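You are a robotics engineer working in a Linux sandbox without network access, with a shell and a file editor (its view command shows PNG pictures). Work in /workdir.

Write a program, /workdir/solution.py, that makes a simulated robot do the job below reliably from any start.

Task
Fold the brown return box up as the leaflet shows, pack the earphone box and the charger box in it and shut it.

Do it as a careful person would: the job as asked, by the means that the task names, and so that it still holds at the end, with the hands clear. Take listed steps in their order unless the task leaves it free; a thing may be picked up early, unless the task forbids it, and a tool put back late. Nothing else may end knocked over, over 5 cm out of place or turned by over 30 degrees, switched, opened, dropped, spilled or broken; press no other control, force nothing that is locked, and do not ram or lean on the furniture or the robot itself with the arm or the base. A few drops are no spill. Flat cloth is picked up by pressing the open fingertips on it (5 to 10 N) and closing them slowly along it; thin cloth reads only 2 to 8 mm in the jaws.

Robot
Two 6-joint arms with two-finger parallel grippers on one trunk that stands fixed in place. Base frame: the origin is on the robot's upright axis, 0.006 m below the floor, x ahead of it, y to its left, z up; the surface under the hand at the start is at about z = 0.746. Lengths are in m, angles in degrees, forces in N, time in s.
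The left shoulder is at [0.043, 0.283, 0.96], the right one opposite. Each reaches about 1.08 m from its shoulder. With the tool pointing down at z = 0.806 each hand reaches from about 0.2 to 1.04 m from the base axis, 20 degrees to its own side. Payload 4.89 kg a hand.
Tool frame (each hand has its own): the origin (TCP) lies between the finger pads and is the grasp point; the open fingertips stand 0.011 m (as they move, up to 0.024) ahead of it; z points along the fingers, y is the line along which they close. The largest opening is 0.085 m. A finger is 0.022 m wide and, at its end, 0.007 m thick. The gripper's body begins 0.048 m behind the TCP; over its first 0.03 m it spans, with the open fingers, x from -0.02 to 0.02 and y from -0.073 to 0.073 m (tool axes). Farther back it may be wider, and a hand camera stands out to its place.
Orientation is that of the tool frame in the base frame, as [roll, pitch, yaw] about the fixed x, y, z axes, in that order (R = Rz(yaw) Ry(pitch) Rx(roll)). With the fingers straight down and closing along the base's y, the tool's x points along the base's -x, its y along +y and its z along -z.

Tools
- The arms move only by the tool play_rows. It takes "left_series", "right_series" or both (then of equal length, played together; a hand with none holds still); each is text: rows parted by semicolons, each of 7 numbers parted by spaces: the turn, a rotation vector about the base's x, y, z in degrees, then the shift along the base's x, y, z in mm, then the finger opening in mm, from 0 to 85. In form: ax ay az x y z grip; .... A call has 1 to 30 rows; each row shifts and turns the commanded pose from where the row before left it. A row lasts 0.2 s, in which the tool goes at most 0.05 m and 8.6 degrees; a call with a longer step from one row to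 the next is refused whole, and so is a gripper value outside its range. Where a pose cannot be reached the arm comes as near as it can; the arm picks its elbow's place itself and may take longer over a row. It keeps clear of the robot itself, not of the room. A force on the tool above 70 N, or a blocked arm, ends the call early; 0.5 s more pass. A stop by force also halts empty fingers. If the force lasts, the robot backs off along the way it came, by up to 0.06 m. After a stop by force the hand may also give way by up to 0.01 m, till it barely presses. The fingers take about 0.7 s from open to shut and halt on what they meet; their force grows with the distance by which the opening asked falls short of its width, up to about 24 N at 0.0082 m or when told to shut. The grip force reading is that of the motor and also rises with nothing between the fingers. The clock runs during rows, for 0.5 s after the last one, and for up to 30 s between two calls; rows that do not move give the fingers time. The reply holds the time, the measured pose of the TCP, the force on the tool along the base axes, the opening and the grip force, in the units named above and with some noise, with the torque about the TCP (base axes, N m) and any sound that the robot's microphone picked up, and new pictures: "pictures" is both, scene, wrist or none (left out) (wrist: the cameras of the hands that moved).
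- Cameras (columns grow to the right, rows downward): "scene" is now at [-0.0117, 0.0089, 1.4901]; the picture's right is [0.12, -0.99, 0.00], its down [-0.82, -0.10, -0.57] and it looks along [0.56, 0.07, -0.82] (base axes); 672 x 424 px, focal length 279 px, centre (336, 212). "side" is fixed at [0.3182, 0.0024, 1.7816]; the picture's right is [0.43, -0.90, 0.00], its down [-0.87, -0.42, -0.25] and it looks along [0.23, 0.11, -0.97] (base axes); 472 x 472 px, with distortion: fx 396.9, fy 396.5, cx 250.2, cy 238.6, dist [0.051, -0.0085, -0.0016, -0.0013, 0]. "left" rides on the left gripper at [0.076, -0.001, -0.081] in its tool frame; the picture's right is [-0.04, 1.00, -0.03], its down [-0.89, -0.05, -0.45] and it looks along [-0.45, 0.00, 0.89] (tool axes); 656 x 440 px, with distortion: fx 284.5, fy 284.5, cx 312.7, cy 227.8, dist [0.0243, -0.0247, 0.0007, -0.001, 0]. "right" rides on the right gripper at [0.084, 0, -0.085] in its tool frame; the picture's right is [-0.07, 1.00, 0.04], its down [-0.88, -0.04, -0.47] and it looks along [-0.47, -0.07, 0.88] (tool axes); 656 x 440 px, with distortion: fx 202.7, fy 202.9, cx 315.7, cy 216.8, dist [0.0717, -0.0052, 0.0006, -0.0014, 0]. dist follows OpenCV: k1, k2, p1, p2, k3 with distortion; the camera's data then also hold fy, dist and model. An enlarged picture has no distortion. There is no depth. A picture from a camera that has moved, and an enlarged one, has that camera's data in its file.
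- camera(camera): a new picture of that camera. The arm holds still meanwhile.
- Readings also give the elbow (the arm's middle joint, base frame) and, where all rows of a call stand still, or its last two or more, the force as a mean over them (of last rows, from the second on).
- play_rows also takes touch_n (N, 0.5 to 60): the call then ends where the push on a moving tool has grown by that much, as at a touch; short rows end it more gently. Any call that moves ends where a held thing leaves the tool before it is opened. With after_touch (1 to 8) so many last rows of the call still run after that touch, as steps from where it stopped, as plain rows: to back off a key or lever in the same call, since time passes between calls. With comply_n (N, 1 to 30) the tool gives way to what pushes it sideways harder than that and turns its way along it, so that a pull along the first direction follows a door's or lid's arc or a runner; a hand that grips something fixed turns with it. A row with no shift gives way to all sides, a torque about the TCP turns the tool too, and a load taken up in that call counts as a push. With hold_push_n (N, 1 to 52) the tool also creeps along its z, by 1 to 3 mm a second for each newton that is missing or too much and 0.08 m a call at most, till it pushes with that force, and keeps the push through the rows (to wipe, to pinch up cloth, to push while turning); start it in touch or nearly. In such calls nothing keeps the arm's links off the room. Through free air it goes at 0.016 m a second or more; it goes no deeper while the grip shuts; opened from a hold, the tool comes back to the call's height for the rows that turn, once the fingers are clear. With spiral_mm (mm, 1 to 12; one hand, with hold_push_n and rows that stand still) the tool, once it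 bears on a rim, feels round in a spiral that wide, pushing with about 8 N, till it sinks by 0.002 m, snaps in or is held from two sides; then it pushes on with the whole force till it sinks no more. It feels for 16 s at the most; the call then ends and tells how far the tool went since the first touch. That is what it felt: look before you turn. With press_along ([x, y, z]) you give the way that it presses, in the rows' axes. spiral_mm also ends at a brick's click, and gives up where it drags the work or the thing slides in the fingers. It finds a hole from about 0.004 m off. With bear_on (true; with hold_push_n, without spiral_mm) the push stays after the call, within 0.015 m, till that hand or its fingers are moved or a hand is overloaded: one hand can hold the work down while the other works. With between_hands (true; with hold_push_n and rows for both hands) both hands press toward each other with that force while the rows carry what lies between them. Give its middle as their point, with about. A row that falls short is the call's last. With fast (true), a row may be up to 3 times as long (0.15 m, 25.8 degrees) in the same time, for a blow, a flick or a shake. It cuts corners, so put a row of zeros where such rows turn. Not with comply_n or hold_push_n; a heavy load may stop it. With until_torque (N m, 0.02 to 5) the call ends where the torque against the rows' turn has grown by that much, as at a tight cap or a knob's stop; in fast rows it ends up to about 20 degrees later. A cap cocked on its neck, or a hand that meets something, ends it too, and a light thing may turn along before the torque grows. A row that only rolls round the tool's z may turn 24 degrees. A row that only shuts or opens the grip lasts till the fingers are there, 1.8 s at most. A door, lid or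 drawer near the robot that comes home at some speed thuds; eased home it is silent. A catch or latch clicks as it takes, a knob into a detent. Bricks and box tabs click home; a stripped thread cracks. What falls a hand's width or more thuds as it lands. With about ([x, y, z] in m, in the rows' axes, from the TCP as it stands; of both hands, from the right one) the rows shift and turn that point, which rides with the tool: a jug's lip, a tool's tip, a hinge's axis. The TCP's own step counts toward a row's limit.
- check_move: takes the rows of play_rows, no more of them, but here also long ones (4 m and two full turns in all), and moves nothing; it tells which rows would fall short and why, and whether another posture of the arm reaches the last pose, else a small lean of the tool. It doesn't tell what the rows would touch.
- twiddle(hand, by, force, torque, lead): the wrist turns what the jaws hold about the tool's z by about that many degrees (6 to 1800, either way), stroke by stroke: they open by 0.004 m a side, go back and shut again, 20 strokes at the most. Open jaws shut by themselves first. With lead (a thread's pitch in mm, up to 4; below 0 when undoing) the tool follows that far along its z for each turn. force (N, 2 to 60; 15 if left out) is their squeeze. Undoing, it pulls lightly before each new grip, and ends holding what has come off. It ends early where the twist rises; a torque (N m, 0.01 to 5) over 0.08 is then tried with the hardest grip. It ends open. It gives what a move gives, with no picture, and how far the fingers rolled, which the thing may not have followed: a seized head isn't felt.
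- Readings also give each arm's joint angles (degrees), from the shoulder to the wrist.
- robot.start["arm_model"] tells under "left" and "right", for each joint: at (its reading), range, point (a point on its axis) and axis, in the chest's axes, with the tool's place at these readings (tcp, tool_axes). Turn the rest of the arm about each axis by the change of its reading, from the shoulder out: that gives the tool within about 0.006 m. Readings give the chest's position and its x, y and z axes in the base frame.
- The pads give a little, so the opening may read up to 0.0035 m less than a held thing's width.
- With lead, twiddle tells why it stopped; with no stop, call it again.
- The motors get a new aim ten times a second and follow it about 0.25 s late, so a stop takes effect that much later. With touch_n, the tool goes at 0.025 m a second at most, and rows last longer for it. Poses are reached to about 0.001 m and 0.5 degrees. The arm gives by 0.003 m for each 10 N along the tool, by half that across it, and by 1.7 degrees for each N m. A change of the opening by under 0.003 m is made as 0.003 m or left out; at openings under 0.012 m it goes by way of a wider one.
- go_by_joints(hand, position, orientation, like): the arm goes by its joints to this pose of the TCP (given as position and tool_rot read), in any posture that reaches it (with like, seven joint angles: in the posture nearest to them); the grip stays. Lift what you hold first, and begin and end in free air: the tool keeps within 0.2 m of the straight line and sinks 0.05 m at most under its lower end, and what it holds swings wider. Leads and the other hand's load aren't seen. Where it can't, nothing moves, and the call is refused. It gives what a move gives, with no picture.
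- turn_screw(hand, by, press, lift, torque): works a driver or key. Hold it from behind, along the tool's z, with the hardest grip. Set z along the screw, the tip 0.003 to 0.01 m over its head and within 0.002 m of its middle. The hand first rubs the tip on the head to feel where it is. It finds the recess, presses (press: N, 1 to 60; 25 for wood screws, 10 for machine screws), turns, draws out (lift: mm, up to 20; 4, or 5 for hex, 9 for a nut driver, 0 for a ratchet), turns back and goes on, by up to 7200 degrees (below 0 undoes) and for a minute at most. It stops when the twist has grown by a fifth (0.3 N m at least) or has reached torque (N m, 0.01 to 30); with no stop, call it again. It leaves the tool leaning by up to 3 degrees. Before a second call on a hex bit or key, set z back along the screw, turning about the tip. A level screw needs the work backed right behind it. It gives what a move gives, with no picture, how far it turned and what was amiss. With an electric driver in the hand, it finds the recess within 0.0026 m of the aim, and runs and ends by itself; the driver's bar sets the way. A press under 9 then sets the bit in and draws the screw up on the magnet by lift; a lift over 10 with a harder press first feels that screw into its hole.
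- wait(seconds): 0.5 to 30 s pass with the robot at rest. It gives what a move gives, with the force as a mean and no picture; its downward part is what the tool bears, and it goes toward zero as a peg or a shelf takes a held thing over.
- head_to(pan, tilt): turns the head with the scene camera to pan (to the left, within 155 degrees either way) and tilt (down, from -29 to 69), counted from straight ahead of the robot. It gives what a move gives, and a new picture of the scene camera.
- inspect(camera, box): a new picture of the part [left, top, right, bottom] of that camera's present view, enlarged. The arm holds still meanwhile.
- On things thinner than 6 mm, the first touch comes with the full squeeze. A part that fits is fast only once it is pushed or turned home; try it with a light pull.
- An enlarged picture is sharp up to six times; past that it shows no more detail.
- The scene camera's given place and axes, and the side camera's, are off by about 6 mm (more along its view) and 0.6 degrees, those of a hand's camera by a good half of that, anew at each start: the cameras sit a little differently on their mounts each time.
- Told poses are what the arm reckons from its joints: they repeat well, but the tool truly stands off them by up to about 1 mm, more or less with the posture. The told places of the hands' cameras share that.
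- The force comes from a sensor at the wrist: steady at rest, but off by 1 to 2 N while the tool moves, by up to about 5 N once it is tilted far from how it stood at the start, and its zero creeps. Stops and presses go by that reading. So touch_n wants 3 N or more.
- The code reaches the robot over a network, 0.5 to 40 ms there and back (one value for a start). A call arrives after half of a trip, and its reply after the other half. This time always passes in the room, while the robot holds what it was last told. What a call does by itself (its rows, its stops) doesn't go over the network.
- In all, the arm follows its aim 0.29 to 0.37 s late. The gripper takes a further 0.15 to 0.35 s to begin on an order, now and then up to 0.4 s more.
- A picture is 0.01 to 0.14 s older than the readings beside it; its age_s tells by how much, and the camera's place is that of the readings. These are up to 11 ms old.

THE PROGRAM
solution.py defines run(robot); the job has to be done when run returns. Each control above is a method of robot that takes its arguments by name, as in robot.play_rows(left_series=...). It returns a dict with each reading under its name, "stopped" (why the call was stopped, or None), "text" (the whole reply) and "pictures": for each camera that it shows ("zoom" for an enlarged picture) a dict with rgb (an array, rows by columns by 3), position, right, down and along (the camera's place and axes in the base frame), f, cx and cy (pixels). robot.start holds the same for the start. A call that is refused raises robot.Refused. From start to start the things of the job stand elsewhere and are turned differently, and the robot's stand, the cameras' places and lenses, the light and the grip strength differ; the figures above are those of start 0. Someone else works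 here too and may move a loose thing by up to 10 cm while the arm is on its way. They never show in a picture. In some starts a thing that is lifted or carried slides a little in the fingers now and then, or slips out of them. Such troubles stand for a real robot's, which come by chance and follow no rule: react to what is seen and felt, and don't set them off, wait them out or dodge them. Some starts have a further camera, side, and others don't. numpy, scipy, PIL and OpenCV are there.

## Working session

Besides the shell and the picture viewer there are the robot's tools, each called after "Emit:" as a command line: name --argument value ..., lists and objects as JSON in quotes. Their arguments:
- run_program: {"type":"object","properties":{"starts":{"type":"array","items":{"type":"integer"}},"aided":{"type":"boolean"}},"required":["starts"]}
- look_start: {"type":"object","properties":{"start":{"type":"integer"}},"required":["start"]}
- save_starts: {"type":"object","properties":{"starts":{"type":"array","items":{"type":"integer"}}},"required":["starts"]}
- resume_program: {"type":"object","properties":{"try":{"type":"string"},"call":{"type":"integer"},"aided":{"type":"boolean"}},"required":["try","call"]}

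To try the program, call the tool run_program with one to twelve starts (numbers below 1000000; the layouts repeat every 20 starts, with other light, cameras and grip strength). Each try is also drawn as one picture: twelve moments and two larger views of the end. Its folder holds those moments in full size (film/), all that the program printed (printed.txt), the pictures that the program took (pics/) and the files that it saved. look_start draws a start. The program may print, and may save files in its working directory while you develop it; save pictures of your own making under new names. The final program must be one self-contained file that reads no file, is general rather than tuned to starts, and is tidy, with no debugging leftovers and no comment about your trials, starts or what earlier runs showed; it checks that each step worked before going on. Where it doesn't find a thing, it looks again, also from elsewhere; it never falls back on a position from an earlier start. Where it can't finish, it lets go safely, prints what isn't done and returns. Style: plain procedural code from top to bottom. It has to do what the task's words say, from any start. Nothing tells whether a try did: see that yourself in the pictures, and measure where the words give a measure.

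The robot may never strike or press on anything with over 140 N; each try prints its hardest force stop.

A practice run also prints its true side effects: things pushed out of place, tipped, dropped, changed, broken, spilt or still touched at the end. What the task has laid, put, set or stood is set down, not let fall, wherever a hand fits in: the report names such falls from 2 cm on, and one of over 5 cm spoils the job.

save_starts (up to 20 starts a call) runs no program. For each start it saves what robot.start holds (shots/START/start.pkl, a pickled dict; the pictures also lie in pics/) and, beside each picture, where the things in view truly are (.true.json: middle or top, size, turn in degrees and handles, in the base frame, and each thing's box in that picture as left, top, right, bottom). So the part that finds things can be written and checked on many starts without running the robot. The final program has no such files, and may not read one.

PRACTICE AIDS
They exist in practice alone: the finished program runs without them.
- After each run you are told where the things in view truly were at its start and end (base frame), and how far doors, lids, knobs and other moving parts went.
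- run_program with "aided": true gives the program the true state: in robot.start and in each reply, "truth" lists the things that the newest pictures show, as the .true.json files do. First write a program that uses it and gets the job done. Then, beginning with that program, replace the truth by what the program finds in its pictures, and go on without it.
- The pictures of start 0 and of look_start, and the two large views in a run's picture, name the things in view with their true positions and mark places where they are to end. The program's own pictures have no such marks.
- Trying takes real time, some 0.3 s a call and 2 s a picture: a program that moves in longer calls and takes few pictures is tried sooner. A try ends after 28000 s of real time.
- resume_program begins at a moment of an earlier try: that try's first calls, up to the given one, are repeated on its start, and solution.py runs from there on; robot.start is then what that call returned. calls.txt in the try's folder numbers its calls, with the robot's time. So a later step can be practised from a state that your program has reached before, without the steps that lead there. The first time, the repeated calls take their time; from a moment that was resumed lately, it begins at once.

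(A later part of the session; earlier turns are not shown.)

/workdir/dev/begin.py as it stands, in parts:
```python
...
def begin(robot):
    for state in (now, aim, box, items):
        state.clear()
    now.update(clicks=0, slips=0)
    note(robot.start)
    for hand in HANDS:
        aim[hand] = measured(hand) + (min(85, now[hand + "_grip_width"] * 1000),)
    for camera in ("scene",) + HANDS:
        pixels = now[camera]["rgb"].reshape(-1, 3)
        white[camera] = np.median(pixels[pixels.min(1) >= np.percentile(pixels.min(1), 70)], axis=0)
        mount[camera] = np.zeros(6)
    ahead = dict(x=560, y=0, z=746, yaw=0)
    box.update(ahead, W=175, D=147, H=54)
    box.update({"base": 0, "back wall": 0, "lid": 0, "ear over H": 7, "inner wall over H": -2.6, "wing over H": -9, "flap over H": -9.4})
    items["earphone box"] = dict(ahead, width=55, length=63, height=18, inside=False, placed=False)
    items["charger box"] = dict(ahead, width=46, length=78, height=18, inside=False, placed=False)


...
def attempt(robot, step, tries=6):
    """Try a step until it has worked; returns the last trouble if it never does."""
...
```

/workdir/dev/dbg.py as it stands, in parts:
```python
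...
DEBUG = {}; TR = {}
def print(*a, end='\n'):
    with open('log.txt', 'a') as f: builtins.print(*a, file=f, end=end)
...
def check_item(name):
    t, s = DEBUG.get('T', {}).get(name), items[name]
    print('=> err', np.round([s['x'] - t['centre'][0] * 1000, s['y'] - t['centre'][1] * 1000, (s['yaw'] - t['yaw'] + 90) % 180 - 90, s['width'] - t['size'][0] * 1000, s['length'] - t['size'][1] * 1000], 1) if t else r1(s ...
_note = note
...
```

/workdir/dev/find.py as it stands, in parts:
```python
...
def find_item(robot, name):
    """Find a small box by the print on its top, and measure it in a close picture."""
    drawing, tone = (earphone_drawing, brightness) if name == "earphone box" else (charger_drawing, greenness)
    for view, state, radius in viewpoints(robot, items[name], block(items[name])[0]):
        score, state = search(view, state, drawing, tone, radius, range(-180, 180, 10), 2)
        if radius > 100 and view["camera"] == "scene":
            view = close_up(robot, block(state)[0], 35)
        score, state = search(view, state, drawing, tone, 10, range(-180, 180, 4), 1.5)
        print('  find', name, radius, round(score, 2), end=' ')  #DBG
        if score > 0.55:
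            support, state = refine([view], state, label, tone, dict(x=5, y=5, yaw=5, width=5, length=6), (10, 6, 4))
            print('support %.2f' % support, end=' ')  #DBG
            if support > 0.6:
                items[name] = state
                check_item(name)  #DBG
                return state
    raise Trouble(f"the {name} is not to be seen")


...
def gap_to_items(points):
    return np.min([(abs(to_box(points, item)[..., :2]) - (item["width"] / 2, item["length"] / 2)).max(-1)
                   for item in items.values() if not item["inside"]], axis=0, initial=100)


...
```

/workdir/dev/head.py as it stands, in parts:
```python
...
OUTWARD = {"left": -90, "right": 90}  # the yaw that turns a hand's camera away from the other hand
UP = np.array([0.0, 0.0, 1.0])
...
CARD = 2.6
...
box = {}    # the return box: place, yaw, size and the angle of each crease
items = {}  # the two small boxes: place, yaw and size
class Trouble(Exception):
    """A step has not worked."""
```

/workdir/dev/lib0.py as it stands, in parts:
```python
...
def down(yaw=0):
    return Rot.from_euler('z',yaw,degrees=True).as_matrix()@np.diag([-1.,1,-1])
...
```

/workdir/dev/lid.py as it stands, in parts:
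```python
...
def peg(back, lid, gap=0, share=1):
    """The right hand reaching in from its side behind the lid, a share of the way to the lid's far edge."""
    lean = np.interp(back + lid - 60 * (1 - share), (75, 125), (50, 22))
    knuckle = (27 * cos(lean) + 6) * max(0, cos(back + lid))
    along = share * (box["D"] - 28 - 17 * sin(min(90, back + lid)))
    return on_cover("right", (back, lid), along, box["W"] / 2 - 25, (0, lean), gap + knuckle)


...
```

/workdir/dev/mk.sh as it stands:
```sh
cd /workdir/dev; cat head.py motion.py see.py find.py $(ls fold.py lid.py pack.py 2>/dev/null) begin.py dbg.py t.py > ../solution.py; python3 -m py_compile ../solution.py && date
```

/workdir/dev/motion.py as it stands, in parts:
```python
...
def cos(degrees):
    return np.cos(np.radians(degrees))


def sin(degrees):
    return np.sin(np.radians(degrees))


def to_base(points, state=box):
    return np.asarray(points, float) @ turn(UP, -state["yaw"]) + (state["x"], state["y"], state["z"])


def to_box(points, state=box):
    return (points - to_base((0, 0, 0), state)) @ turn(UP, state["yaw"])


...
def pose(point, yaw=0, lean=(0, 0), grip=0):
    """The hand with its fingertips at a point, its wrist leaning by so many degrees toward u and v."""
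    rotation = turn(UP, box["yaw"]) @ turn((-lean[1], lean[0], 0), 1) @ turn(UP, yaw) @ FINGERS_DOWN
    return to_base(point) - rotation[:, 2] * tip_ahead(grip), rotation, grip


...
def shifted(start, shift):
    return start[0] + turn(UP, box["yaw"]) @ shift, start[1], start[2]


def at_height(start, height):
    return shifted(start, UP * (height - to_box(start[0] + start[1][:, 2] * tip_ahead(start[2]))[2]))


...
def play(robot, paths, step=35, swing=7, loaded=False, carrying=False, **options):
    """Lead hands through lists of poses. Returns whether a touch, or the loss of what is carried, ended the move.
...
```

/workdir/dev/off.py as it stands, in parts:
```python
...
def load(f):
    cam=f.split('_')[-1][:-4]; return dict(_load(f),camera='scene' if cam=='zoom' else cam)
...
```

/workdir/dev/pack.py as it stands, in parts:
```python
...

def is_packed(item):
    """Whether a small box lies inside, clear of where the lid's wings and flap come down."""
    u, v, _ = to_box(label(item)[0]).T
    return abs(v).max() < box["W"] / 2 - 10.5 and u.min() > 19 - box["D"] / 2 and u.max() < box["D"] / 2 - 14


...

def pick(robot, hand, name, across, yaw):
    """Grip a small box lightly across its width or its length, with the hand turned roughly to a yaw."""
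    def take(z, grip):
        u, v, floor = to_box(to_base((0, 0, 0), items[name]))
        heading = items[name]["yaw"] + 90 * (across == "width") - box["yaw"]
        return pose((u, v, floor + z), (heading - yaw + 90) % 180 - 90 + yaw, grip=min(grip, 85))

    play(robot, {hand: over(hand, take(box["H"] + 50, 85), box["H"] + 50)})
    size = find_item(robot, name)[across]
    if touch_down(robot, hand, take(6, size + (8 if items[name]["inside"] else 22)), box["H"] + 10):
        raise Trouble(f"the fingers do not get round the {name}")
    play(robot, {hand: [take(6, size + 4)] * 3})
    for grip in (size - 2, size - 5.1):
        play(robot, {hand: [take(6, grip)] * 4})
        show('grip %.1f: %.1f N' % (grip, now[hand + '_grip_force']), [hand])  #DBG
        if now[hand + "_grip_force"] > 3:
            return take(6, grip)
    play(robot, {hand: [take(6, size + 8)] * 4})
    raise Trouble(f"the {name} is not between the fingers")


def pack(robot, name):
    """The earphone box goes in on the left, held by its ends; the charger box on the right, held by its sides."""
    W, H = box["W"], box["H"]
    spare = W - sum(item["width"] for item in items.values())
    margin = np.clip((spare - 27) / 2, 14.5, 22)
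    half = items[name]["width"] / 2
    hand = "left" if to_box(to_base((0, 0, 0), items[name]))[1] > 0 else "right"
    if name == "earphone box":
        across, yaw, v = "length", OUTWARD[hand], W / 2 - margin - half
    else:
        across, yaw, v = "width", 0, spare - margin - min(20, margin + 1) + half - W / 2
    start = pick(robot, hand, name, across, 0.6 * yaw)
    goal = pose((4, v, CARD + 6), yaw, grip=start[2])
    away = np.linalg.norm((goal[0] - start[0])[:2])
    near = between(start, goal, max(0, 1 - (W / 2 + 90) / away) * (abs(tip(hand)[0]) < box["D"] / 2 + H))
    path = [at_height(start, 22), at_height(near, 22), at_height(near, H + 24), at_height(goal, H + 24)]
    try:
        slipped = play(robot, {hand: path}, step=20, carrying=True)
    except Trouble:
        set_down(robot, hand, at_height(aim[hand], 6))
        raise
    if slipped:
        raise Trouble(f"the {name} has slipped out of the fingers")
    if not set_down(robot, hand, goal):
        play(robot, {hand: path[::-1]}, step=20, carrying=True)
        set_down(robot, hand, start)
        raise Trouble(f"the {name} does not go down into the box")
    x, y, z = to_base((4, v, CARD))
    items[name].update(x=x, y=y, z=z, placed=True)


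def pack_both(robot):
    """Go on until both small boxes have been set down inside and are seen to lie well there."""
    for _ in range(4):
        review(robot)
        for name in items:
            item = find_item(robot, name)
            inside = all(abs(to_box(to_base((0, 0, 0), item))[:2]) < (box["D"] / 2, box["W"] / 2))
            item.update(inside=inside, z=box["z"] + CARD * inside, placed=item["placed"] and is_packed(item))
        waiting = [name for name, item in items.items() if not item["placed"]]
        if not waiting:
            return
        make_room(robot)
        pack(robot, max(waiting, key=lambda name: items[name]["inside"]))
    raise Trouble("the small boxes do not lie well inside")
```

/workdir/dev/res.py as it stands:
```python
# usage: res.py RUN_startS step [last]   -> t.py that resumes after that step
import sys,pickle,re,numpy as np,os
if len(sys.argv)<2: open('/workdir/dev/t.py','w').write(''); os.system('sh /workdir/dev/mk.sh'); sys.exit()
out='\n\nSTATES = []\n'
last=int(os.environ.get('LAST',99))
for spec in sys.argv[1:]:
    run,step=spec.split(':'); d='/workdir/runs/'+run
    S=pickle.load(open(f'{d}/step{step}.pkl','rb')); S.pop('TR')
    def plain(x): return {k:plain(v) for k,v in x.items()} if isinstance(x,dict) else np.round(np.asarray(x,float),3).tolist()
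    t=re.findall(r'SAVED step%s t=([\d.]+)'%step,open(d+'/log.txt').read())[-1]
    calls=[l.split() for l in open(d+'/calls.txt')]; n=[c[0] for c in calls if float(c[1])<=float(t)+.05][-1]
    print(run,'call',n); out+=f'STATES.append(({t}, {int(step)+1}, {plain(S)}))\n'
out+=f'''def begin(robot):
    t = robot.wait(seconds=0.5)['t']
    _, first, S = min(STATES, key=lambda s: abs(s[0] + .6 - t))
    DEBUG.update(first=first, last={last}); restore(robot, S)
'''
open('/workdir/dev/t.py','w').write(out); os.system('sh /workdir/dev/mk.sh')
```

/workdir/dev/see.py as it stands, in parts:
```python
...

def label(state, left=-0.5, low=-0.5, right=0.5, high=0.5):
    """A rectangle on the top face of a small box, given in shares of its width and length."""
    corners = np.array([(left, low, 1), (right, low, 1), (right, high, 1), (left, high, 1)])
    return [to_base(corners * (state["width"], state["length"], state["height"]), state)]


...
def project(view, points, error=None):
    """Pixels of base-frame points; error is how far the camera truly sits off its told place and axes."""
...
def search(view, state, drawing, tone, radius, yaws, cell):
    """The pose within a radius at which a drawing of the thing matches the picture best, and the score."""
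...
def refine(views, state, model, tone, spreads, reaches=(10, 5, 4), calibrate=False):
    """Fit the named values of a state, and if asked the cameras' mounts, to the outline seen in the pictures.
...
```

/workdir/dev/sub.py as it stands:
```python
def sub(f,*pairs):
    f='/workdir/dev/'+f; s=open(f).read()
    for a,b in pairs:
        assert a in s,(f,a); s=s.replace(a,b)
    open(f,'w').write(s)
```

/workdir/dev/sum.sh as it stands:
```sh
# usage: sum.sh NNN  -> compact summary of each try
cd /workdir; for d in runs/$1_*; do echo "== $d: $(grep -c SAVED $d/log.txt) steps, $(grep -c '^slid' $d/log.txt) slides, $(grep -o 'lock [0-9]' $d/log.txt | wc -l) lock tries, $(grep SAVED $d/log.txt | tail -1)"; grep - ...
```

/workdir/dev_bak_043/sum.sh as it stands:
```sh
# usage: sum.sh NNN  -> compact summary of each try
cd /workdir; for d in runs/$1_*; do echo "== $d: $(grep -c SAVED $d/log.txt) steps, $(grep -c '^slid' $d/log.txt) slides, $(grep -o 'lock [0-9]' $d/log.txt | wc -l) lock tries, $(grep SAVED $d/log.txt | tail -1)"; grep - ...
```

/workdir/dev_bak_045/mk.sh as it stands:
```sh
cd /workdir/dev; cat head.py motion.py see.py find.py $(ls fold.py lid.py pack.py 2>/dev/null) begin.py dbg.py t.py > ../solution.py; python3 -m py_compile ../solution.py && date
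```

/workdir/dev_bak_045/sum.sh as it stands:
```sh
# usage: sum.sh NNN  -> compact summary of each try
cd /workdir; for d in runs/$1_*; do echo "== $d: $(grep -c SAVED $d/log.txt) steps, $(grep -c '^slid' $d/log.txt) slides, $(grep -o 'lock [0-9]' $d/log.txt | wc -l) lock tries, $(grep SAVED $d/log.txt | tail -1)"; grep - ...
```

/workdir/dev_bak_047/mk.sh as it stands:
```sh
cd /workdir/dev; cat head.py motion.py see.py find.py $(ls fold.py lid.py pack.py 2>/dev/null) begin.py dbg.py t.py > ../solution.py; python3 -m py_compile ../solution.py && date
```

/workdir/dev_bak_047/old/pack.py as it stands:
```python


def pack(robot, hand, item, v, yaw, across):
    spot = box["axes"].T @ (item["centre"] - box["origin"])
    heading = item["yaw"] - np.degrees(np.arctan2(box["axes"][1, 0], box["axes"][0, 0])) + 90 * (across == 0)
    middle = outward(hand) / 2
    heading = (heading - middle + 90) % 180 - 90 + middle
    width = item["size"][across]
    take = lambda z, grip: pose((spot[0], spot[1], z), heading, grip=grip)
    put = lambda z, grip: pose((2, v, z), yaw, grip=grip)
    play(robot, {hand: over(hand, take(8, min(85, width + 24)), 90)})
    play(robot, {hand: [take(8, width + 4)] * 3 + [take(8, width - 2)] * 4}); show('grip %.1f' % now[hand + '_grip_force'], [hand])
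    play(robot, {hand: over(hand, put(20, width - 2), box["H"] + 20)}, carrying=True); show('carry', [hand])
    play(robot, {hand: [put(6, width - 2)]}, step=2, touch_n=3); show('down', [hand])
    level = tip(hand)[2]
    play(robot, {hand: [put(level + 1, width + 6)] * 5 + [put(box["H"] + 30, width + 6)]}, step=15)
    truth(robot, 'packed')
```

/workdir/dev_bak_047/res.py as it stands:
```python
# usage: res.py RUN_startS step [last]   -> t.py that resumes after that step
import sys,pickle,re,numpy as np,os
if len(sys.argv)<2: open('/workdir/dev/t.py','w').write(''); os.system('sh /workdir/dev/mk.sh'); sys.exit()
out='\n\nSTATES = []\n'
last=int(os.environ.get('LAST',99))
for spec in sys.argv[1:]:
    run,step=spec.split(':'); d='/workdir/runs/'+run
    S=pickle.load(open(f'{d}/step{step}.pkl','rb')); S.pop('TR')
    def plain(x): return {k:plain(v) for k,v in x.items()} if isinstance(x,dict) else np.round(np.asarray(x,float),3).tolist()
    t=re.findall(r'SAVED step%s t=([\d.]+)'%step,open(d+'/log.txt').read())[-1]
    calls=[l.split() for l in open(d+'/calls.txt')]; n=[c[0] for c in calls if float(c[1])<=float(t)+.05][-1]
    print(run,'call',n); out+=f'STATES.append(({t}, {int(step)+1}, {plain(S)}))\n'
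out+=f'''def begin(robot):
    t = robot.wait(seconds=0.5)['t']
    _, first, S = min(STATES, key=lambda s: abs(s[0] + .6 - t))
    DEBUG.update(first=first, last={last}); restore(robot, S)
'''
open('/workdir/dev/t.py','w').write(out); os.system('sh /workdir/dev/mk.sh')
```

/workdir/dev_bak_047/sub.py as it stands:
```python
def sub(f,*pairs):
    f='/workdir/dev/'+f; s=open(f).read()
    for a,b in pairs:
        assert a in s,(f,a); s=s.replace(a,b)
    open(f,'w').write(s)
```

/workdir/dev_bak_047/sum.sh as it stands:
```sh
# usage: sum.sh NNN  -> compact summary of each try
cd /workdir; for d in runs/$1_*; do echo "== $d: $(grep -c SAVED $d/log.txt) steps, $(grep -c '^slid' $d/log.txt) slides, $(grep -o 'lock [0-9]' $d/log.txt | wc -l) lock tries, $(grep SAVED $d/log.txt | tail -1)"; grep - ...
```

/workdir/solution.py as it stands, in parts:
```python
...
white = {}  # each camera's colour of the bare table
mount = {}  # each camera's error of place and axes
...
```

```bash
cd /workdir && cp -r dev dev_bak_051 && python3 - <<'E'
import sys,re; sys.path.insert(0,'dev')
from sub import sub
sub('pack.py',
('''def is_packed(item):
    """Whether a small box lies inside, clear of where the lid's wings and flap come down."""
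    u, v, _ = to_box(label(item)[0]).T
    return abs(v).max() < box["W"] / 2 - 10.5 and u.min() > 19 - box["D"] / 2 and u.max() < box["D"] / 2 - 14
''','''def berth(name):
    """Where a small box is to lie: the earphone box on the left, the charger box on the right with room for fingers."""
    W, half = box["W"], items[name]["width"] / 2
    margin = np.clip((W - sum(item["width"] for item in items.values()) - 27) / 2, 14.5, 22)
    taken = 0 if name == "earphone box" else items["earphone box"]["width"] + min(20, margin + 1)
    return np.array([4, W / 2 - margin - taken - half, CARD])


def is_packed(name):
    """Whether a small box lies in its berth, clear of where the lid's wings and flap come down."""
    u, v, _ = to_box(label(items[name])[0]).T
    clear = abs(v).max() < box["W"] / 2 - 10.5 and u.min() > 19 - box["D"] / 2 and u.max() < box["D"] / 2 - 14
    return clear and abs(v.mean() - berth(name)[1]) < 7
'''),
('''    """The earphone box goes in on the left, held by its ends; the charger box on the right, held by its sides."""
    W, H = box["W"], box["H"]
    spare = W - sum(item["width"] for item in items.values())
    margin = np.clip((spare - 27) / 2, 14.5, 22)
    half = items[name]["width"] / 2
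    hand = "left" if to_box(to_base((0, 0, 0), items[name]))[1] > 0 else "right"
    if name == "earphone box":
        across, yaw, v = "length", OUTWARD[hand], W / 2 - margin - half
    else:
        across, yaw, v = "width", 0, spare - margin - min(20, margin + 1) + half - W / 2
    start = pick(robot, hand, name, across, 0.6 * yaw)
    goal = pose((4, v, CARD + 6), yaw, grip=start[2])
''','''    """Carry the earphone box in by its ends or the charger box by its sides, low over the table."""
    W, H = box["W"], box["H"]
    hand = "left" if to_box(to_base((0, 0, 0), items[name]))[1] > 0 else "right"
    across, yaw = ("length", OUTWARD[hand]) if name == "earphone box" else ("width", 0)
    start = pick(robot, hand, name, across, 0.6 * yaw)
    goal = pose(berth(name) + 6 * UP, yaw, grip=start[2])
'''),
('to_base((4, v, CARD))','to_base(berth(name))'),
('is_packed(item))','is_packed(name))'))
E
for d in runs/047_* runs/045_*; do python3 - $d <<'E'
import sys,pickle,numpy as np
sys.path.insert(0,'/workdir')
d=sys.argv[1]
S=pickle.load(open(d+'/step7.pkl','rb')); S6=pickle.load(open(d+'/step6.pkl','rb'))
b=S['box']; c,s=np.cos(np.radians(b['yaw'])),np.sin(np.radians(b['yaw']))
out=[d[5:],'W %.0f'%b['W']]
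it=S['items']
for n in it:
    v=-(it[n]['x']-b['x'])*s+(it[n]['y']-b['y'])*c
    m=np.clip((b['W']-sum(i['width'] for i in it.values())-27)/2,14.5,22)
    be=b['W']/2-m-(0 if n[0]=='e' else it['earphone box']['width']+min(20,m+1))-it[n]['width']/2
    out.append('%s off %.1f w %.1f/%.1f wallgap %.1f'%(n[0],v-be,it[n]['width'],S6['items'][n]['width'],b['W']/2-abs(v)-it[n]['width']/2))
print(*out)
E
done
```

```text
047_start61 W 184 e off -0.5 w 53.5/53.3 wallgap 22.5 c off 0.9 w 46.8/45.6 wallgap 43.1
047_start63 W 186 e off 3.6 w 57.3/57.2 wallgap 18.4 c off -0.8 w 48.7/48.5 wallgap 36.8
047_start64 W 190 e off -0.2 w 53.0/53.1 wallgap 22.2 c off -0.8 w 42.4/41.7 wallgap 51.6
047_start67 W 161 e off -1.1 w 57.1/57.2 wallgap 18.0 c off 0.2 w 43.4/42.6 wallgap 26.2
047_start70 W 166 e off 0.9 w 52.9/53.0 wallgap 20.0 c off 0.1 w 44.0/43.0 wallgap 28.0
047_start71 W 168 e off -0.6 w 53.5/53.5 wallgap 21.6 c off -0.6 w 45.3/45.2 wallgap 27.4
047_start72 W 184 e off -0.6 w 52.6/52.5 wallgap 22.6 c off 0.0 w 48.5/48.5 wallgap 41.2
047_start73 W 173 e off -0.8 w 57.5/57.5 wallgap 20.9 c off 0.4 w 48.2/48.0 wallgap 27.5
047_start74 W 162 e off -2.6 w 54.8/54.8 wallgap 18.6 c off -0.1 w 48.6/48.6 wallgap 25.9
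047_start75 W 168 e off -1.5 w 53.9/53.8 wallgap 23.5 c off 0.3 w 42.7/41.8 wallgap 29.9
047_start77 W 188 e off -0.4 w 51.1/51.0 wallgap 22.4 c off 0.0 w 42.9/42.6 wallgap 52.4
047_start79 W 163 e off -0.3 w 58.2/58.1 wallgap 16.9 c off -0.2 w 44.6/44.4 wallgap 25.8
045_start40 W 156 e off -1.6 w 53.7/53.7 wallgap 16.5 c off 0.4 w 45.5/45.5 wallgap 26.4
045_start42 W 184 e off -0.4 w 54.6/54.5 wallgap 22.4 c off -0.4 w 43.9/43.0 wallgap 43.6
045_start45 W 178 e off -0.6 w 51.4/51.3 wallgap 22.6 c off -0.3 w 46.8/46.6 wallgap 37.4
045_start46 W 166 e off -1.6 w 51.7/51.6 wallgap 23.6 c off 1.2 w 42.6/41.9 wallgap 30.7
045_start48 W 176 e off -0.2 w 54.3/54.3 wallgap 22.2 c off 0.6 w 47.6/47.5 wallgap 32.9
045_start49 W 181 e off 0.4 w 51.4/51.3 wallgap 21.6 c off -1.0 w 48.4/48.3 wallgap 38.1
045_start56 W 191 e off 0.2 w 50.6/50.7 wallgap 21.8 c off 0.2 w 44.7/44.7 wallgap 53.8
045_start58 W 174 e off -0.1 w 53.5/53.5 wallgap 22.0 c off -1.6 w 49.3/48.6 wallgap 27.3
```

```bash
cd /workdir && python3 - <<'E'
import json,glob,re
for d in sorted(glob.glob('runs/047_*')+glob.glob('runs/045_*')):
    n=int(d.split('start')[1]); T={}
    for f in glob.glob(f'shots/{n%20}/pics/*.true.json'):
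        J=json.load(open(f)); J=J if isinstance(J,list) else J.get('things',J)
        for t in J: T[t['name']]=t
    L=open(d+'/log.txt').read(); out=[n]
    for nm in ('earphone box','charger box'):
        v=[(float(a),float(b)) for a,b in re.findall(r'find %s[^\n]*width=([\d.]+) length=([\d.]+)'%nm,L)]
        sc=[float(x) for x in re.findall(r'find %s \d+ ([\d.]+) support'%nm,L)]
        s=[1000*x for x in T[nm]['size']]
        out.append('| %s %.0fx%.0fx%.0f dw %.1f..%.1f dl %.1f..%.1f sc %.2f'%(nm[0],*s,min(a for a,b in v)-s[0],max(a for a,b in v)-s[0],min(b for a,b in v)-s[1],max(b for a,b in v)-s[1],min(sc)))
    print(*out,re.findall(r'grip [\d.]+: ([\d.]+) N',L))
E
```

```text
40 | e 54x62x19 dw -0.3..-0.2 dl -0.4..-0.1 sc 0.56 | c 46x78x19 dw -0.5..-0.4 dl -1.6..-1.2 sc 0.87 ['4.4', '7.1']
42 | e 55x63x19 dw -0.5..-0.4 dl -0.4..-0.3 sc 0.67 | c 44x75x19 dw -1.0..-0.1 dl -0.9..-0.3 sc 0.88 ['8.2', '11.7']
45 | e 52x59x19 dw -0.8..-0.6 dl -0.1..0.0 sc 0.57 | c 47x79x17 dw -0.4..-0.2 dl -0.5..-0.2 sc 0.89 ['3.7', '5.0']
46 | e 52x60x17 dw -0.4..-0.3 dl -0.9..-0.5 sc 0.60 | c 43x73x19 dw -1.3..-0.4 dl 5.1..6.3 sc 0.73 ['10.0', '7.0']
48 | e 55x63x18 dw -0.8..-0.7 dl -0.8..-0.6 sc 0.61 | c 48x81x17 dw -0.5..-0.4 dl -0.9..-0.4 sc 0.89 ['4.1', '3.9']
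49 | e 52x59x19 dw -0.8..-0.6 dl -0.1..0.0 sc 0.55 | c 49x82x18 dw -0.7..-0.6 dl -0.8..-0.4 sc 0.89 ['5.6', '4.8']
56 | e 51x58x19 dw -0.4..-0.3 dl 0.1..0.2 sc 0.66 | c 45x76x19 dw -0.3..-0.3 dl -0.7..0.0 sc 0.82 ['2.7', '10.7', '3.6']
58 | e 54x62x19 dw -0.6..-0.5 dl -0.6..-0.6 sc 0.67 | c 49x84x18 dw -0.5..0.3 dl -5.0..1.6 sc 0.75 ['4.9', '7.9']
61 | e 54x62x18 dw -0.7..-0.5 dl -0.8..-0.6 sc 0.68 | c 47x79x18 dw -1.4..-0.2 dl -0.6..0.2 sc 0.74 ['0.1', '0.1', '5.0', '7.8']
63 | e 58x66x17 dw -0.9..-0.7 dl -0.3..-0.1 sc 0.60 | c 49x83x19 dw -0.5..-0.3 dl -1.5..-0.8 sc 0.89 ['0.1', '0.0', '5.8', '6.5']
64 | e 53x61x18 dw 0.0..0.1 dl -0.2..-0.1 sc 0.61 | c 43x72x19 dw -1.4..-0.6 dl -0.4..0.1 sc 0.82 ['4.9', '9.3']
67 | e 58x66x17 dw -1.0..-0.8 dl -0.5..-0.4 sc 0.66 | c 44x74x18 dw -1.6..-0.6 dl -1.0..-0.4 sc 0.75 ['5.7', '8.3']
70 | e 53x61x19 dw -0.1..0.1 dl -0.3..-0.2 sc 0.68 | c 44x75x18 dw -1.0..0.0 dl -0.7..-0.4 sc 0.86 ['6.0', '8.9']
71 | e 54x62x18 dw -0.5..-0.5 dl -0.4..-0.3 sc 0.68 | c 46x77x17 dw -0.8..-0.7 dl -0.6..0.0 sc 0.86 ['8.1', '0.1', '0.1', '5.3']
72 | e 53x61x18 dw -0.5..-0.4 dl -0.7..-0.5 sc 0.63 | c 49x83x18 dw -0.5..-0.4 dl -1.5..-1.1 sc 0.89 ['4.0', '6.8']
73 | e 58x66x18 dw -0.6..-0.5 dl -0.1..0.0 sc 0.68 | c 48x82x17 dw 0.0..0.2 dl -1.1..-0.4 sc 0.88 ['4.6', '4.6']
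74 | e 55x63x19 dw -0.3..-0.2 dl 0.0..0.1 sc 0.66 | c 49x83x17 dw -0.4..-0.3 dl -0.5..-0.4 sc 0.84 ['3.6', '5.2']
75 | e 54x62x18 dw -0.2..0.0 dl -0.2..-0.1 sc 0.67 | c 43x73x19 dw -1.2..-0.3 dl -1.1..-0.7 sc 0.55 ['6.0', '5.1']
77 | e 51x59x19 dw -0.1..0.1 dl -0.6..-0.3 sc 0.57 | c 43x73x19 dw -0.4..-0.1 dl -1.1..-0.3 sc 0.85 ['6.3', '5.0']
79 | e 58x67x19 dw 0.1..0.3 dl -7.0..-7.0 sc 0.66 | c 45x76x17 dw -0.6..-0.4 dl -0.7..-0.6 sc 0.88 ['38.6', '8.1', '11.3']
```

```bash
cd /workdir && grep -h "find " runs/047_*/log.txt runs/045_*/log.txt | sed -E 's/=> err.*//; s/find (e|c)[a-z]+ box/\1/g' | awk '{n=0; for(i=1;i<=NF;i++) if($i=="e"||$i=="c") n++; if(n>1) print}' | tr -s ' ' | sort | awk '{printf "%s;", $0} END{print ""}' | fold -w 220; ls runs/047_start79/pics | head -30 | tr '\n' ' '; cat runs/047_start79/pics/$(ls runs/047_start79/pics | grep zoom.json | head -1)
```

```text
 c 25 0 c 120 0 c 520 0.93 support 1.00 ; c 25 0 c 120 0.16 c 520 0.93 support 1.00 ; c 25 0 c 120 0.39 c 520 0.86 support 1.00 ; c 25 0 c 120 0.55 support 0.49 c 520 0.74 support 1.00 ; c 25 0.0 c 120 0.01 c 520 0.91 su
pport 1.00 ; c 25 0.0 c 120 0.01 c 520 0.91 support 1.00 ; c 25 0.0 c 120 0.15 c 520 0.89 support 1.00 ; c 25 0.0 c 120 0.29 c 520 0.88 support 1.00 ; c 25 0.0 c 120 0.29 c 520 0.93 support 1.00 ; c 25 0.0 c 120 0.36 c 5
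20 0.93 support 1.00 ; c 25 0.0 c 120 0.5 c 520 0.78 support 1.00 ; c 25 0.0 c 120 0.88 support 1.00 ; c 25 0.01 c 120 0.36 c 520 0.89 support 1.00 ; c 25 0.01 c 120 0.53 c 520 0.82 support 0.99 ; c 25 0.01 c 120 0.73 su
pport 0.32 c 520 0.86 support 0.90 ; c 25 0.02 c 120 0.45 c 520 0.88 support 1.00 ; c 25 0.02 c 120 0.46 c 520 0.85 support 0.83 ; c 25 0.06 c 120 0.23 c 520 0.85 support 1.00 ; c 25 0.07 c 120 0.17 c 520 0.93 support 1.
00 ; c 25 0.08 c 120 0.14 c 520 0.92 support 0.97 ; c 25 0.18 c 120 0.92 support 1.00 ; c 25 0.82 support 0.58 c 120 0.82 support 0.58 c 520 0.89 support 1.00 ; c 25 0.85 support 0.57 c 120 0.85 support 0.56 c 520 0.91 s
upport 1.00 ; e 25 0.08 e 120 0.15 e 520 0.82 support 1.00 ; e 25 0.08 e 120 0.24 e 520 0.78 support 1.00 ; e 25 0.09 e 120 0.09 e 520 0.82 support 1.00 ; e 25 0.09 e 120 0.14 e 520 0.75 support 1.00 ; e 25 0.09 e 120 0.
16 e 520 0.72 support 1.00 ; e 25 0.09 e 120 0.16 e 520 0.73 support 1.00 ; e 25 0.09 e 120 0.17 e 520 0.71 support 1.00 ; e 25 0.09 e 120 0.17 e 520 0.81 support 1.00 ; e 25 0.1 e 120 0.12 e 520 0.79 support 0.91 ; e 25
 0.1 e 120 0.13 e 520 0.83 support 1.00 ; e 25 0.1 e 120 0.17 e 520 0.8 support 1.00 ; e 25 0.1 e 120 0.18 e 520 0.79 support 1.00 ; e 25 0.11 e 120 0.36 e 520 0.85 support 1.00 ; e 25 0.12 e 120 0.18 e 520 0.69 support 
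1.00 ; e 25 0.12 e 120 0.24 e 520 0.77 support 1.00 ; e 25 0.13 e 120 0.09 e 520 0.85 support 1.00 ; e 25 0.14 e 120 0.36 e 520 0.71 support 1.00 ; e 25 0.15 e 120 0.85 support 1.00 ; e 25 0.16 e 120 0.69 support 1.00 ; 
e 25 0.21 e 120 0.25 e 520 0.74 support 1.00 ; e 25 0.22 e 120 0.14 e 520 0.81 support 1.00 ; e 25 0.25 e 120 0.19 e 520 0.77 support 1.00 ; e 25 0.3 e 120 0.3 e 520 0.7 support 1.00 ; e 25 0.35 e 120 0.35 e 520 0.7 supp
ort 1.00 ; e 25 0.35 e 120 0.35 e 520 0.72 support 1.00 ; e 25 0.38 e 120 0.38 e 520 0.78 support 0.91 ; e 25 0.39 e 120 0.39 e 520 0.76 support 1.00 ; e 25 0.44 e 120 0.44 e 520 0.74 support 1.00 ; e 25 0.47 e 120 0.47 
e 520 0.82 support 1.00 ; e 25 0.47 e 120 0.47 e 520 0.85 support 1.00 ;
000_left.json 000_left.png 000_right.json 000_right.png 000_scene.json 000_scene.png 000_side.json 000_side.png 003_scene.json 003_scene.png 004_zoom.json 004_zoom.png 009_scene.json 009_scene.png 010_zoom.json 010_zoom.png 013_left.json 013_left.png 016_left.json 016_left.png 018_left.json 018_left.png 022_right.json 022_right.png 025_right.json 025_right.png 027_right.json 027_right.png 030_scene.json 030_scene.png {"position": [-0.0116, -0.0, 1.4896], "right": [0.0, -1.0, 0.0], "down": [-0.8287, 0.0, -0.5597], "along": [0.5597, 0.0, -0.8287], "f": 806.9, "cx": 328.1, "cy": 222.5, "age_s": 0.033}
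```

```bash
cd /workdir && python3 - <<'E'
import sys,re; sys.path.insert(0,'dev')
from sub import sub
sub('see.py',
('''def label(state, left''','''def footprint(item):
    """A small box's width and length; boxes of one kind differ in size but not in proportion."""
    return item["width"] * np.array([1, item["proportion"]])


def label(state, left'''),
('(state["width"], state["length"], state["height"])','(*footprint(state), state["height"])'))
sub('find.py',('width=5, length=6)','width=5)'),('(item["width"] / 2, item["length"] / 2)','footprint(item) / 2'))
sub('begin.py',('length=63','proportion=1.146'),('length=78','proportion=1.695'))
sub('pack.py',
('''def pick(robot, hand, name, across, yaw):
    """Grip a small box lightly across its width or its length, with the hand turned roughly to a yaw."""''',
'''def pick(robot, hand, name, by_ends, yaw):
    """Grip a small box lightly by its ends or its sides, with the hand turned roughly to a yaw."""'''),
('90 * (across == "width")','(0 if by_ends else 90)'),
('size = find_item(robot, name)[across]','size = footprint(find_item(robot, name))[int(by_ends)]'),
('across, yaw = ("length", OUTWARD[hand]) if name == "earphone box" else ("width", 0)','by_ends = name == "earphone box"\n    yaw = OUTWARD[hand] if by_ends else 0'),
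('pick(robot, hand, name, across, 0.6 * yaw)','pick(robot, hand, name, by_ends, 0.6 * yaw)'))
E
grep -n '"length"' dev/{see,find,fold,lid,pack,begin,dbg}.py; sed -i "s/s\['length'\]/footprint(s)[1]/" dev/dbg.py; python3 dev/res.py
cat > dev/o6.py <<'E'
import sys,json,glob,pickle,numpy as np,os
sys.path.insert(0,'/workdir'); os.chdir('/workdir/tmp')
import solution as S
from PIL import Image
from multiprocessing import Pool
def one(d):
    n=int(d.split('start')[1]); T={}
    for f in glob.glob(f'/workdir/shots/{n%20}/pics/*.true.json'):
        for t in json.load(open(f)): T[t['name']]=t
    P=pickle.load(open(d+'/step0.pkl','rb')); S.white.update(P['white']); S.mount.update(P['mount']); S.box.update(P['box'])
    out=[n]
    for nm,w,pr in (('earphone box',55,1.146),('charger box',46,1.695)):
        t=T[nm]; c=np.array(t['centre'])*1000; E=[]
        st=dict(x=c[0]+3,y=c[1]-2,z=S.box['z'],yaw=0,width=w,proportion=pr,height=18)
        dr,tone=(S.earphone_drawing,S.brightness) if nm[0]=='e' else (S.charger_drawing,S.greenness)
        for f in sorted(glob.glob(d+'/pics/*_zoom.json')):
            v=json.load(open(f)); v['camera']='scene'
            if v['f']<1000: continue
            v['rgb']=np.array(Image.open(f[:-4]+'png').convert('RGB')); h,wd=v['rgb'].shape[:2]
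            p=S.project(v,np.array([[c[0],c[1],S.box['z']+9]]))[0]
            if abs(p[0]/wd-.5)>.08 or abs(p[1]/h-.5)>.08: continue
            sc,s=S.search(v,st,dr,tone,10,range(-180,180,4),1.5)
            if sc>.55:
                su,s=S.refine([v],s,S.label,tone,dict(x=5,y=5,yaw=5,width=5),(10,6,4))
                if su>.6: st=s; E.append([*S.to_box(np.array([s['x'],s['y'],0]),dict(x=c[0],y=c[1],z=0,yaw=t['yaw']))[:2],s['width']-t['size'][0]*1000,su,(s['yaw']-t['yaw']+90)%180-90])
        E=np.array(E)
        out.append('| %s n%d'%(nm[0],len(E))+(' dx %.1f dy %.1f dw %.1f..%.1f su %.2f yaw %.0f'%(abs(E[:,0]).max(),abs(E[:,1]).max(),E[:,2].min(),E[:,2].max(),E[:,3].min(),abs(E[:,4]).max()) if len(E) else ''))
    return ' '.join(map(str,out))
import builtins
with Pool(4) as p:
    for l in p.map(one,sorted(glob.glob('/workdir/runs/047_*')+glob.glob('/workdir/runs/045_*'))): builtins.print(l)
E
OMP_NUM_THREADS=1 timeout 560 python3 dev/o6.py
```

```text
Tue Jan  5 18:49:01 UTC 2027multiprocessing.pool.RemoteTraceback: 
"""
Traceback (most recent call last):
  File "/workdir/dev/o6.py", line 9, in one
    for t in json.load(open(f)): T[t['name']]=t
                                   ~^^^^^^^^
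TypeError: string indices must be integers, not 'str'
"""

The above exception was the direct cause of the following exception:

Traceback (most recent call last):
  File "/workdir/dev/o6.py", line 31, in <module>
    for l in p.map(one,sorted(glob.glob('/workdir/runs/047_*')+glob.glob('/workdir/runs/045_*'))): builtins.print(l)
             ~~~~~^^^^^^^^^^^^^^^^^^^^^^^^^^^^^^^^^^^^^^^^^^^^^^^^^^^^^^^^^^^^^^^^^^^^^^^^^^^^^^^
TypeError: string indices must be integers, not 'str'
```

```bash
cd /workdir && sed -i "s/for t in json.load(open(f)): T/for t in json.load(open(f))['things']: T/" dev/o6.py && OMP_NUM_THREADS=1 timeout 560 python3 dev/o6.py 2>&1 | tail -22
```

```text
40 | e n14 dx 0.5 dy 1.3 dw -0.2..-0.1 su 0.92 yaw 0 | c n16 dx 0.1 dy 1.0 dw -0.7..-0.6 su 1.00 yaw 0
42 | e n14 dx 0.1 dy 0.6 dw -0.4..-0.3 su 1.00 yaw 0 | c n16 dx 0.2 dy 0.7 dw -0.3..-0.1 su 0.90 yaw 0
45 | e n10 dx 0.4 dy 0.8 dw -0.7..-0.6 su 1.00 yaw 0 | c n12 dx 0.6 dy 1.0 dw -0.5..-0.5 su 1.00 yaw 0
46 | e n12 dx 0.3 dy 2.4 dw -0.3..-0.3 su 0.98 yaw 0 | c n14 dx 0.4 dy 0.8 dw -0.7..-0.5 su 0.91 yaw 0
48 | e n11 dx 0.4 dy 0.6 dw -0.7..-0.6 su 1.00 yaw 0 | c n13 dx 1.9 dy 1.1 dw -0.5..-0.4 su 0.99 yaw 0
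49 | e n12 dx 0.3 dy 0.2 dw -0.7..-0.6 su 1.00 yaw 1 | c n14 dx 0.2 dy 0.3 dw -0.9..-0.9 su 0.98 yaw 0
56 | e n16 dx 0.8 dy 0.4 dw -0.3..-0.3 su 1.00 yaw 0 | c n19 dx 0.2 dy 0.3 dw -0.3..-0.2 su 0.68 yaw 0
58 | e n11 dx 1.2 dy 0.8 dw -0.5..-0.4 su 1.00 yaw 0 | c n13 dx 0.6 dy 2.7 dw 0.1..0.2 su 0.78 yaw 0
61 | e n11 dx 2.4 dy 0.2 dw -0.6..-0.6 su 1.00 yaw 0 | c n15 dx 1.0 dy 1.1 dw -0.9..-0.4 su 0.64 yaw 0
63 | e n10 dx 2.9 dy 1.2 dw -0.7..-0.7 su 1.00 yaw 0 | c n14 dx 0.2 dy 0.2 dw -0.7..-0.5 su 0.96 yaw 0
64 | e n11 dx 2.6 dy 1.5 dw 0.0..0.1 su 1.00 yaw 0 | c n14 dx 0.1 dy 7.3 dw -1.3..-0.7 su 0.75 yaw 0
67 | e n11 dx 1.2 dy 0.9 dw -0.9..-0.8 su 1.00 yaw 1 | c n13 dx 0.2 dy 0.5 dw -0.8..-0.6 su 0.63 yaw 0
70 | e n12 dx 1.0 dy 0.4 dw -0.0..0.1 su 1.00 yaw 0 | c n14 dx 1.4 dy 0.7 dw -0.3..-0.0 su 0.81 yaw 0
71 | e n10 dx 0.1 dy 1.3 dw -0.4..-0.3 su 1.00 yaw 0 | c n12 dx 1.2 dy 2.4 dw -0.7..-0.6 su 0.98 yaw 0
72 | e n12 dx 1.2 dy 0.1 dw -0.4..-0.3 su 1.00 yaw 0 | c n14 dx 0.5 dy 1.4 dw -0.7..-0.6 su 1.00 yaw 0
73 | e n11 dx 0.3 dy 2.0 dw -0.5..-0.5 su 1.00 yaw 0 | c n13 dx 2.6 dy 1.8 dw -0.1..0.1 su 0.99 yaw 0
74 | e n12 dx 0.2 dy 0.6 dw -0.1..-0.1 su 1.00 yaw 0 | c n14 dx 1.8 dy 0.5 dw -0.4..-0.3 su 0.91 yaw 0
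75 | e n12 dx 0.3 dy 1.7 dw -0.1..-0.1 su 1.00 yaw 0 | c n14 dx 0.2 dy 0.5 dw -0.5..-0.4 su 0.86 yaw 0
77 | e n1 dx 1.0 dy 1.0 dw -0.0..-0.0 su 1.00 yaw 0 | c n12 dx 1.2 dy 0.4 dw -0.5..-0.2 su 0.99 yaw 0
79 | e n11 dx 0.5 dy 0.3 dw 0.2..0.2 su 1.00 yaw 0 | c n16 dx 7.1 dy 4.3 dw -0.6..-0.5 su 1.00 yaw 3
```

```bash
cd /workdir && python3 dev/res.py 047_start67:6 047_start73:6; cat >> dev/t.py <<'E'
    items['earphone box']['proportion'] = 1.146; items['charger box']['proportion'] = 1.695
    DEBUG['which'] = int(box['W'] > 167)
attempt.__defaults__ = (4,)
_set_down, _pin, _tuck, _truth = set_down, pin_front, tuck_flap, truth
N = dict(set=0, pin=0, tuck=0)
def set_down(robot, hand, goal):
    N['set'] += 1
    if N['set'] in (1, 3):
        goal = shifted(goal, {1: (0, -10 + 20 * DEBUG['which'], 0), 3: (18 - 38 * DEBUG['which'], 0, 0)}[N['set']])
        play(robot, {hand: [at_height(goal, box['H'] + 24)]})
    return _set_down(robot, hand, goal)
def pin_front(robot):
    N['pin'] += 1
    if N['pin'] == 1 and DEBUG['which']: raise Trouble('INJECTED pin')
    _pin(robot)
    if N['pin'] == 1:
        play(robot, {"right": [peg(a, 0) for a in np.linspace(box['back wall'], 88, 12)]}, step=15)
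        raise Trouble('INJECTED upright')
def truth(robot, tag='', full=False):
    _truth(robot, tag, full)
    if tag == 'stop':
        N['tuck'] += 1
        if N['tuck'] == 1: raise Trouble('INJECTED tuck')
E
cp dev/t.py dev/t_faults.py; sh dev/mk.sh
```

```text
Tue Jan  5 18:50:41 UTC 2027
047_start67 call 281
047_start73 call 292
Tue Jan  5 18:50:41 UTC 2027
```

Emit:
resume_program --try "047_start67" --call 281 --aided true

```text
start 67: the program ran to its end; ended at 1086 s after 191 calls; force stops 0; side effects: none; picture: runs/052_start67/film.png
truly, at the start (base frame, m): brown return box middle [0.466, -0.011, 0.738], turned -86.0 degrees; earphone box middle [0.401, 0.253, 0.745], turned -80.0 degrees; brown return box inside top [0.468, -0.011, 0.739], turned -86.0 degrees; charger box middle [0.525, -0.25, 0.745], turned 172.0 degrees; brown return box left back ear middle [0.553, 0.101, 0.738], turned to 0.0 degrees (shut 90.0, open 0.0); brown return box left lid wing middle [0.647, 0.096, 0.738], turned to 0.0 degrees (shut 90.0, open 0.0); leaflet middle [0.884, 0.293, 0.869], turned -77.0 degrees; brown return box left side middle [0.459, 0.095, 0.738], turned to -0.0 degrees (shut 90.0, open 0.0); teal t-shirt middle [0.705, -0.584, 0.776], its own corners (two of the hem, then the upper outer ends) [[0.689, -0.551, 0.742], [0.678, -0.576, 0.742], [0.73, -0.655, 0.741], [0.628, -0.492, 0.741]], the middle of its top edge [0.728, -0.527, 0.743], 19% lying open; green plug middle [0.452, 0.535, 0.741], turned -133.0 degrees; returns basket middle [0.699, -0.579, 0.759], turned -84.0 degrees; brown return box lid middle [0.651, 0.001, 0.738], turned to 0.0 degrees (shut 90.0, open 0.0); brown return box back wall middle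 [0.561, -0.005, 0.738], turned to -0.0 degrees (shut 90.0, open 0.0); brown return box left front ear middle [0.365, 0.089, 0.738], turned to -0.0 degrees (shut 90.0, open 0.0); brown return box right lid wing middle [0.66, -0.094, 0.738], turned to 0.0 degrees (shut 90.0, open 0.0); brown return box lid flap middle [0.736, 0.007, 0.738], turned to 0.0 degrees (shut 90.0, open 0.0)
truly, at the end (base frame, m): brown return box middle [0.455, 0.0, 0.738], turned -90.0 degrees; green plug middle [0.452, 0.535, 0.741], turned -133.0 degrees; green lead middle [0.355, 0.617, 0.739]; green plug middle [0.496, 0.614, 0.741], turned -109.0 degrees; black plug middle [0.502, 0.686, 0.741], turned -118.0 degrees; brown return box left side middle [0.455, 0.081, 0.763], turned to 90.0 degrees (shut 90.0, open 0.0); brown return box right side middle [0.456, -0.08, 0.763], turned to 90.0 degrees (shut 90.0, open 0.0); brown return box left lid wing middle [0.459, 0.075, 0.77], turned to 95.4 degrees (shut 90.0, open 0.0); brown return box right lid wing middle [0.46, -0.072, 0.77], turned to 102.3 degrees (shut 90.0, open 0.0); black lead middle [0.366, 0.718, 0.739]; brown return box right front ear middle [0.389, -0.053, 0.763], turned to 89.6 degrees (shut 90.0, open 0.0); teal t-shirt middle [0.705, -0.584, 0.776], its own corners (two of the hem, then the upper outer ends) [[0.689, -0.551, 0.742], [0.678, -0.576, 0.742], [0.73, -0.655, 0.741], [0.628, -0.492, 0.741]], the middle of its top edge [0.728, -0.527, 0.743], 19% lying open; returns basket middle [0.699, -0.579, 0.759], turned -84.0 degrees
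truly, parts that move: brown return box left back ear turns from 90 (shut) to 0 (open) degrees: 0 at the start, -76.2 to 160.3 on the way, 89.5 at the end; brown return box left lid wing turns from 90 (shut) to 0 (open) degrees: 0 at the start, 0 to 172 on the way, 95.4 at the end; brown return box left side turns from 90 (shut) to 0 (open) degrees: -0 at the start, -0 to 160.2 on the way, 90 at the end; brown return box lid turns from 90 (shut) to 0 (open) degrees: 0 at the start, -0.5 to 92.4 on the way, 92.4 at the end; brown return box back wall turns from 90 (shut) to 0 (open) degrees: -0 at the start, -0.1 to 90.5 on the way, 87.6 at the end; brown return box left front ear turns from 90 (shut) to 0 (open) degrees: -0 at the start, -76.7 to 158.1 on the way, 89.6 at the end; brown return box right lid wing turns from 90 (shut) to 0 (open) degrees: 0 at the start, 0 to 172 on the way, 102.3 at the end; brown return box lid flap turns from 90 (shut) to 0 (open) degrees: 0 at the start, 0 to 112.1 on the way, 87.3 at the end
```

Emit:
resume_program --try "047_start73" --call 292 --aided true

```text
start 73: the program ran to its end; ended at 1072 s after 159 calls; force stops 0; side effects: none; picture: runs/053_start73/film.png
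truly, at the start (base frame, m): brown return box middle [0.506, -0.038, 0.736], turned -58.0 degrees; earphone box middle [0.486, 0.266, 0.743], turned -81.0 degrees; brown return box inside top [0.507, -0.037, 0.737], turned -58.0 degrees; charger box middle [0.474, -0.281, 0.742], turned 30.0 degrees; brown return box left lid wing middle [0.607, 0.144, 0.736], turned to 0.0 degrees (shut 90.0, open 0.0); teal t-shirt middle [0.614, -0.618, 0.774], its own corners (two of the hem, then the upper outer ends) [[0.604, -0.583, 0.74], [0.589, -0.605, 0.74], [0.627, -0.692, 0.739], [0.554, -0.514, 0.739]], the middle of its top edge [0.647, -0.566, 0.741], 19% lying open; brown return box left back ear middle [0.525, 0.105, 0.736], turned to 0.0 degrees (shut 90.0, open 0.0); brown return box lid flap middle [0.727, 0.102, 0.736], turned to 0.0 degrees (shut 90.0, open 0.0); brown return box lid middle [0.657, 0.058, 0.736], turned to -0.0 degrees (shut 90.0, open 0.0); returns basket middle [0.61, -0.612, 0.758], turned -94.0 degrees; folded orange t-shirt middle [0.896, -0.618, 0.794], turned -94.0 degrees; leaflet middle [0.921, 0.146, 0.867], turned -96.0 degrees; green plug middle [0.576, 0.531, 0.739], turned -94.0 degrees; green plug middle [0.603, 0.543, 0.739], turned -126.0 degrees; folded orange t-shirt middle [0.897, -0.623, 0.773], turned -93.0 degrees; brown return box back wall middle [0.584, 0.011, 0.736], turned to -0.0 degrees (shut 90.0, open 0.0)
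truly, at the end (base frame, m): brown return box middle [0.449, 0.001, 0.736], turned -90.0 degrees; charger box middle [0.433, -0.034, 0.745], turned 90.0 degrees; green lead middle [0.475, 0.587, 0.737]; green plug middle [0.576, 0.531, 0.739], turned -94.0 degrees; green plug middle [0.603, 0.543, 0.739], turned -126.0 degrees; teal t-shirt middle [0.614, -0.618, 0.774], its own corners (two of the hem, then the upper outer ends) [[0.604, -0.583, 0.74], [0.589, -0.605, 0.74], [0.627, -0.692, 0.739], [0.554, -0.514, 0.739]], the middle of its top edge [0.647, -0.566, 0.741], 19% lying open; returns basket middle [0.61, -0.612, 0.758], turned -94.0 degrees; brown return box left lid wing middle [0.452, 0.081, 0.771], turned to 95.9 degrees (shut 90.0, open 0.0); brown return box left side middle [0.449, 0.087, 0.76], turned to 89.9 degrees (shut 90.0, open 0.0); brown return box right lid wing middle [0.453, -0.078, 0.772], turned to 102.4 degrees (shut 90.0, open 0.0); brown return box right side middle [0.449, -0.086, 0.76], turned to 89.9 degrees (shut 90.0, open 0.0); brown return box right front ear middle [0.385, -0.057, 0.76], turned to 89.6 degrees (shut 90.0, open 0.0)
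truly, parts that move: brown return box left lid wing turns from 90 (shut) to 0 (open) degrees: 0 at the start, 0 to 172 on the way, 95.9 at the end; brown return box left back ear turns from 90 (shut) to 0 (open) degrees: 0 at the start, -75.3 to 161.1 on the way, 89.4 at the end; brown return box lid flap turns from 90 (shut) to 0 (open) degrees: 0 at the start, 0 to 113.8 on the way, 90.2 at the end; brown return box lid turns from 90 (shut) to 0 (open) degrees: -0 at the start, -0.3 to 88.6 on the way, 88.4 at the end; brown return box back wall turns from 90 (shut) to 0 (open) degrees: -0 at the start, -0 to 90.5 on the way, 87 at the end; brown return box right side turns from 90 (shut) to 0 (open) degrees: 0 at the start, 0 to 159.8 on the way, 89.9 at the end; brown return box right front ear turns from 90 (shut) to 0 (open) degrees: -0 at the start, -75.7 to 158.1 on the way, 89.6 at the end; brown return box inner wall turns from 90 (shut) to 0 (open) degrees: 0 at the start, 0 to 108.9 on the way, 85.3 at the end
```

```bash
cd /workdir; sh dev/sum.sh 052 20; sh dev/sum.sh 053 20; grep -c '^grip' runs/05[23]_*/log.txt
```

```text
== runs/052_start67: 2 steps, 2 slides, 0 lock tries, SAVED step8 t=1086.3
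TROUBLE the small boxes do not lie well inside
53:  side 0.80  bw=20 l=5 ls=90 rs=89 fw=88 iw=90 lw=95 rw=101 f=65
TROUBLE INJECTED upright
73:  side 0.94  bw=48 l=35 ls=90 rs=90 fw=87 iw=90 lw=95 rw=103 f=65
TROUBLE INJECTED tuck
100:  side 1.00  bw=87 l=91 ls=90 rs=90 fw=88 iw=90 lw=95 rw=104 f=88
== runs/053_start73: 2 steps, 1 slides, 0 lock tries, SAVED step8 t=1071.5
42:  side 0.77  bw=11 l=7 ls=90 rs=89 fw=85 iw=90 lw=97 rw=105 f=62
TROUBLE INJECTED pin
59:  side 0.72  bw=48 l=35 ls=89 rs=90 fw=84 iw=90 lw=95 rw=106 f=66
TROUBLE INJECTED tuck
86:  side 0.79  bw=85 l=90 ls=89 rs=89 fw=85 iw=90 lw=95 rw=107 f=88
runs/052_start67/log.txt:4
runs/053_start73/log.txt:3
```

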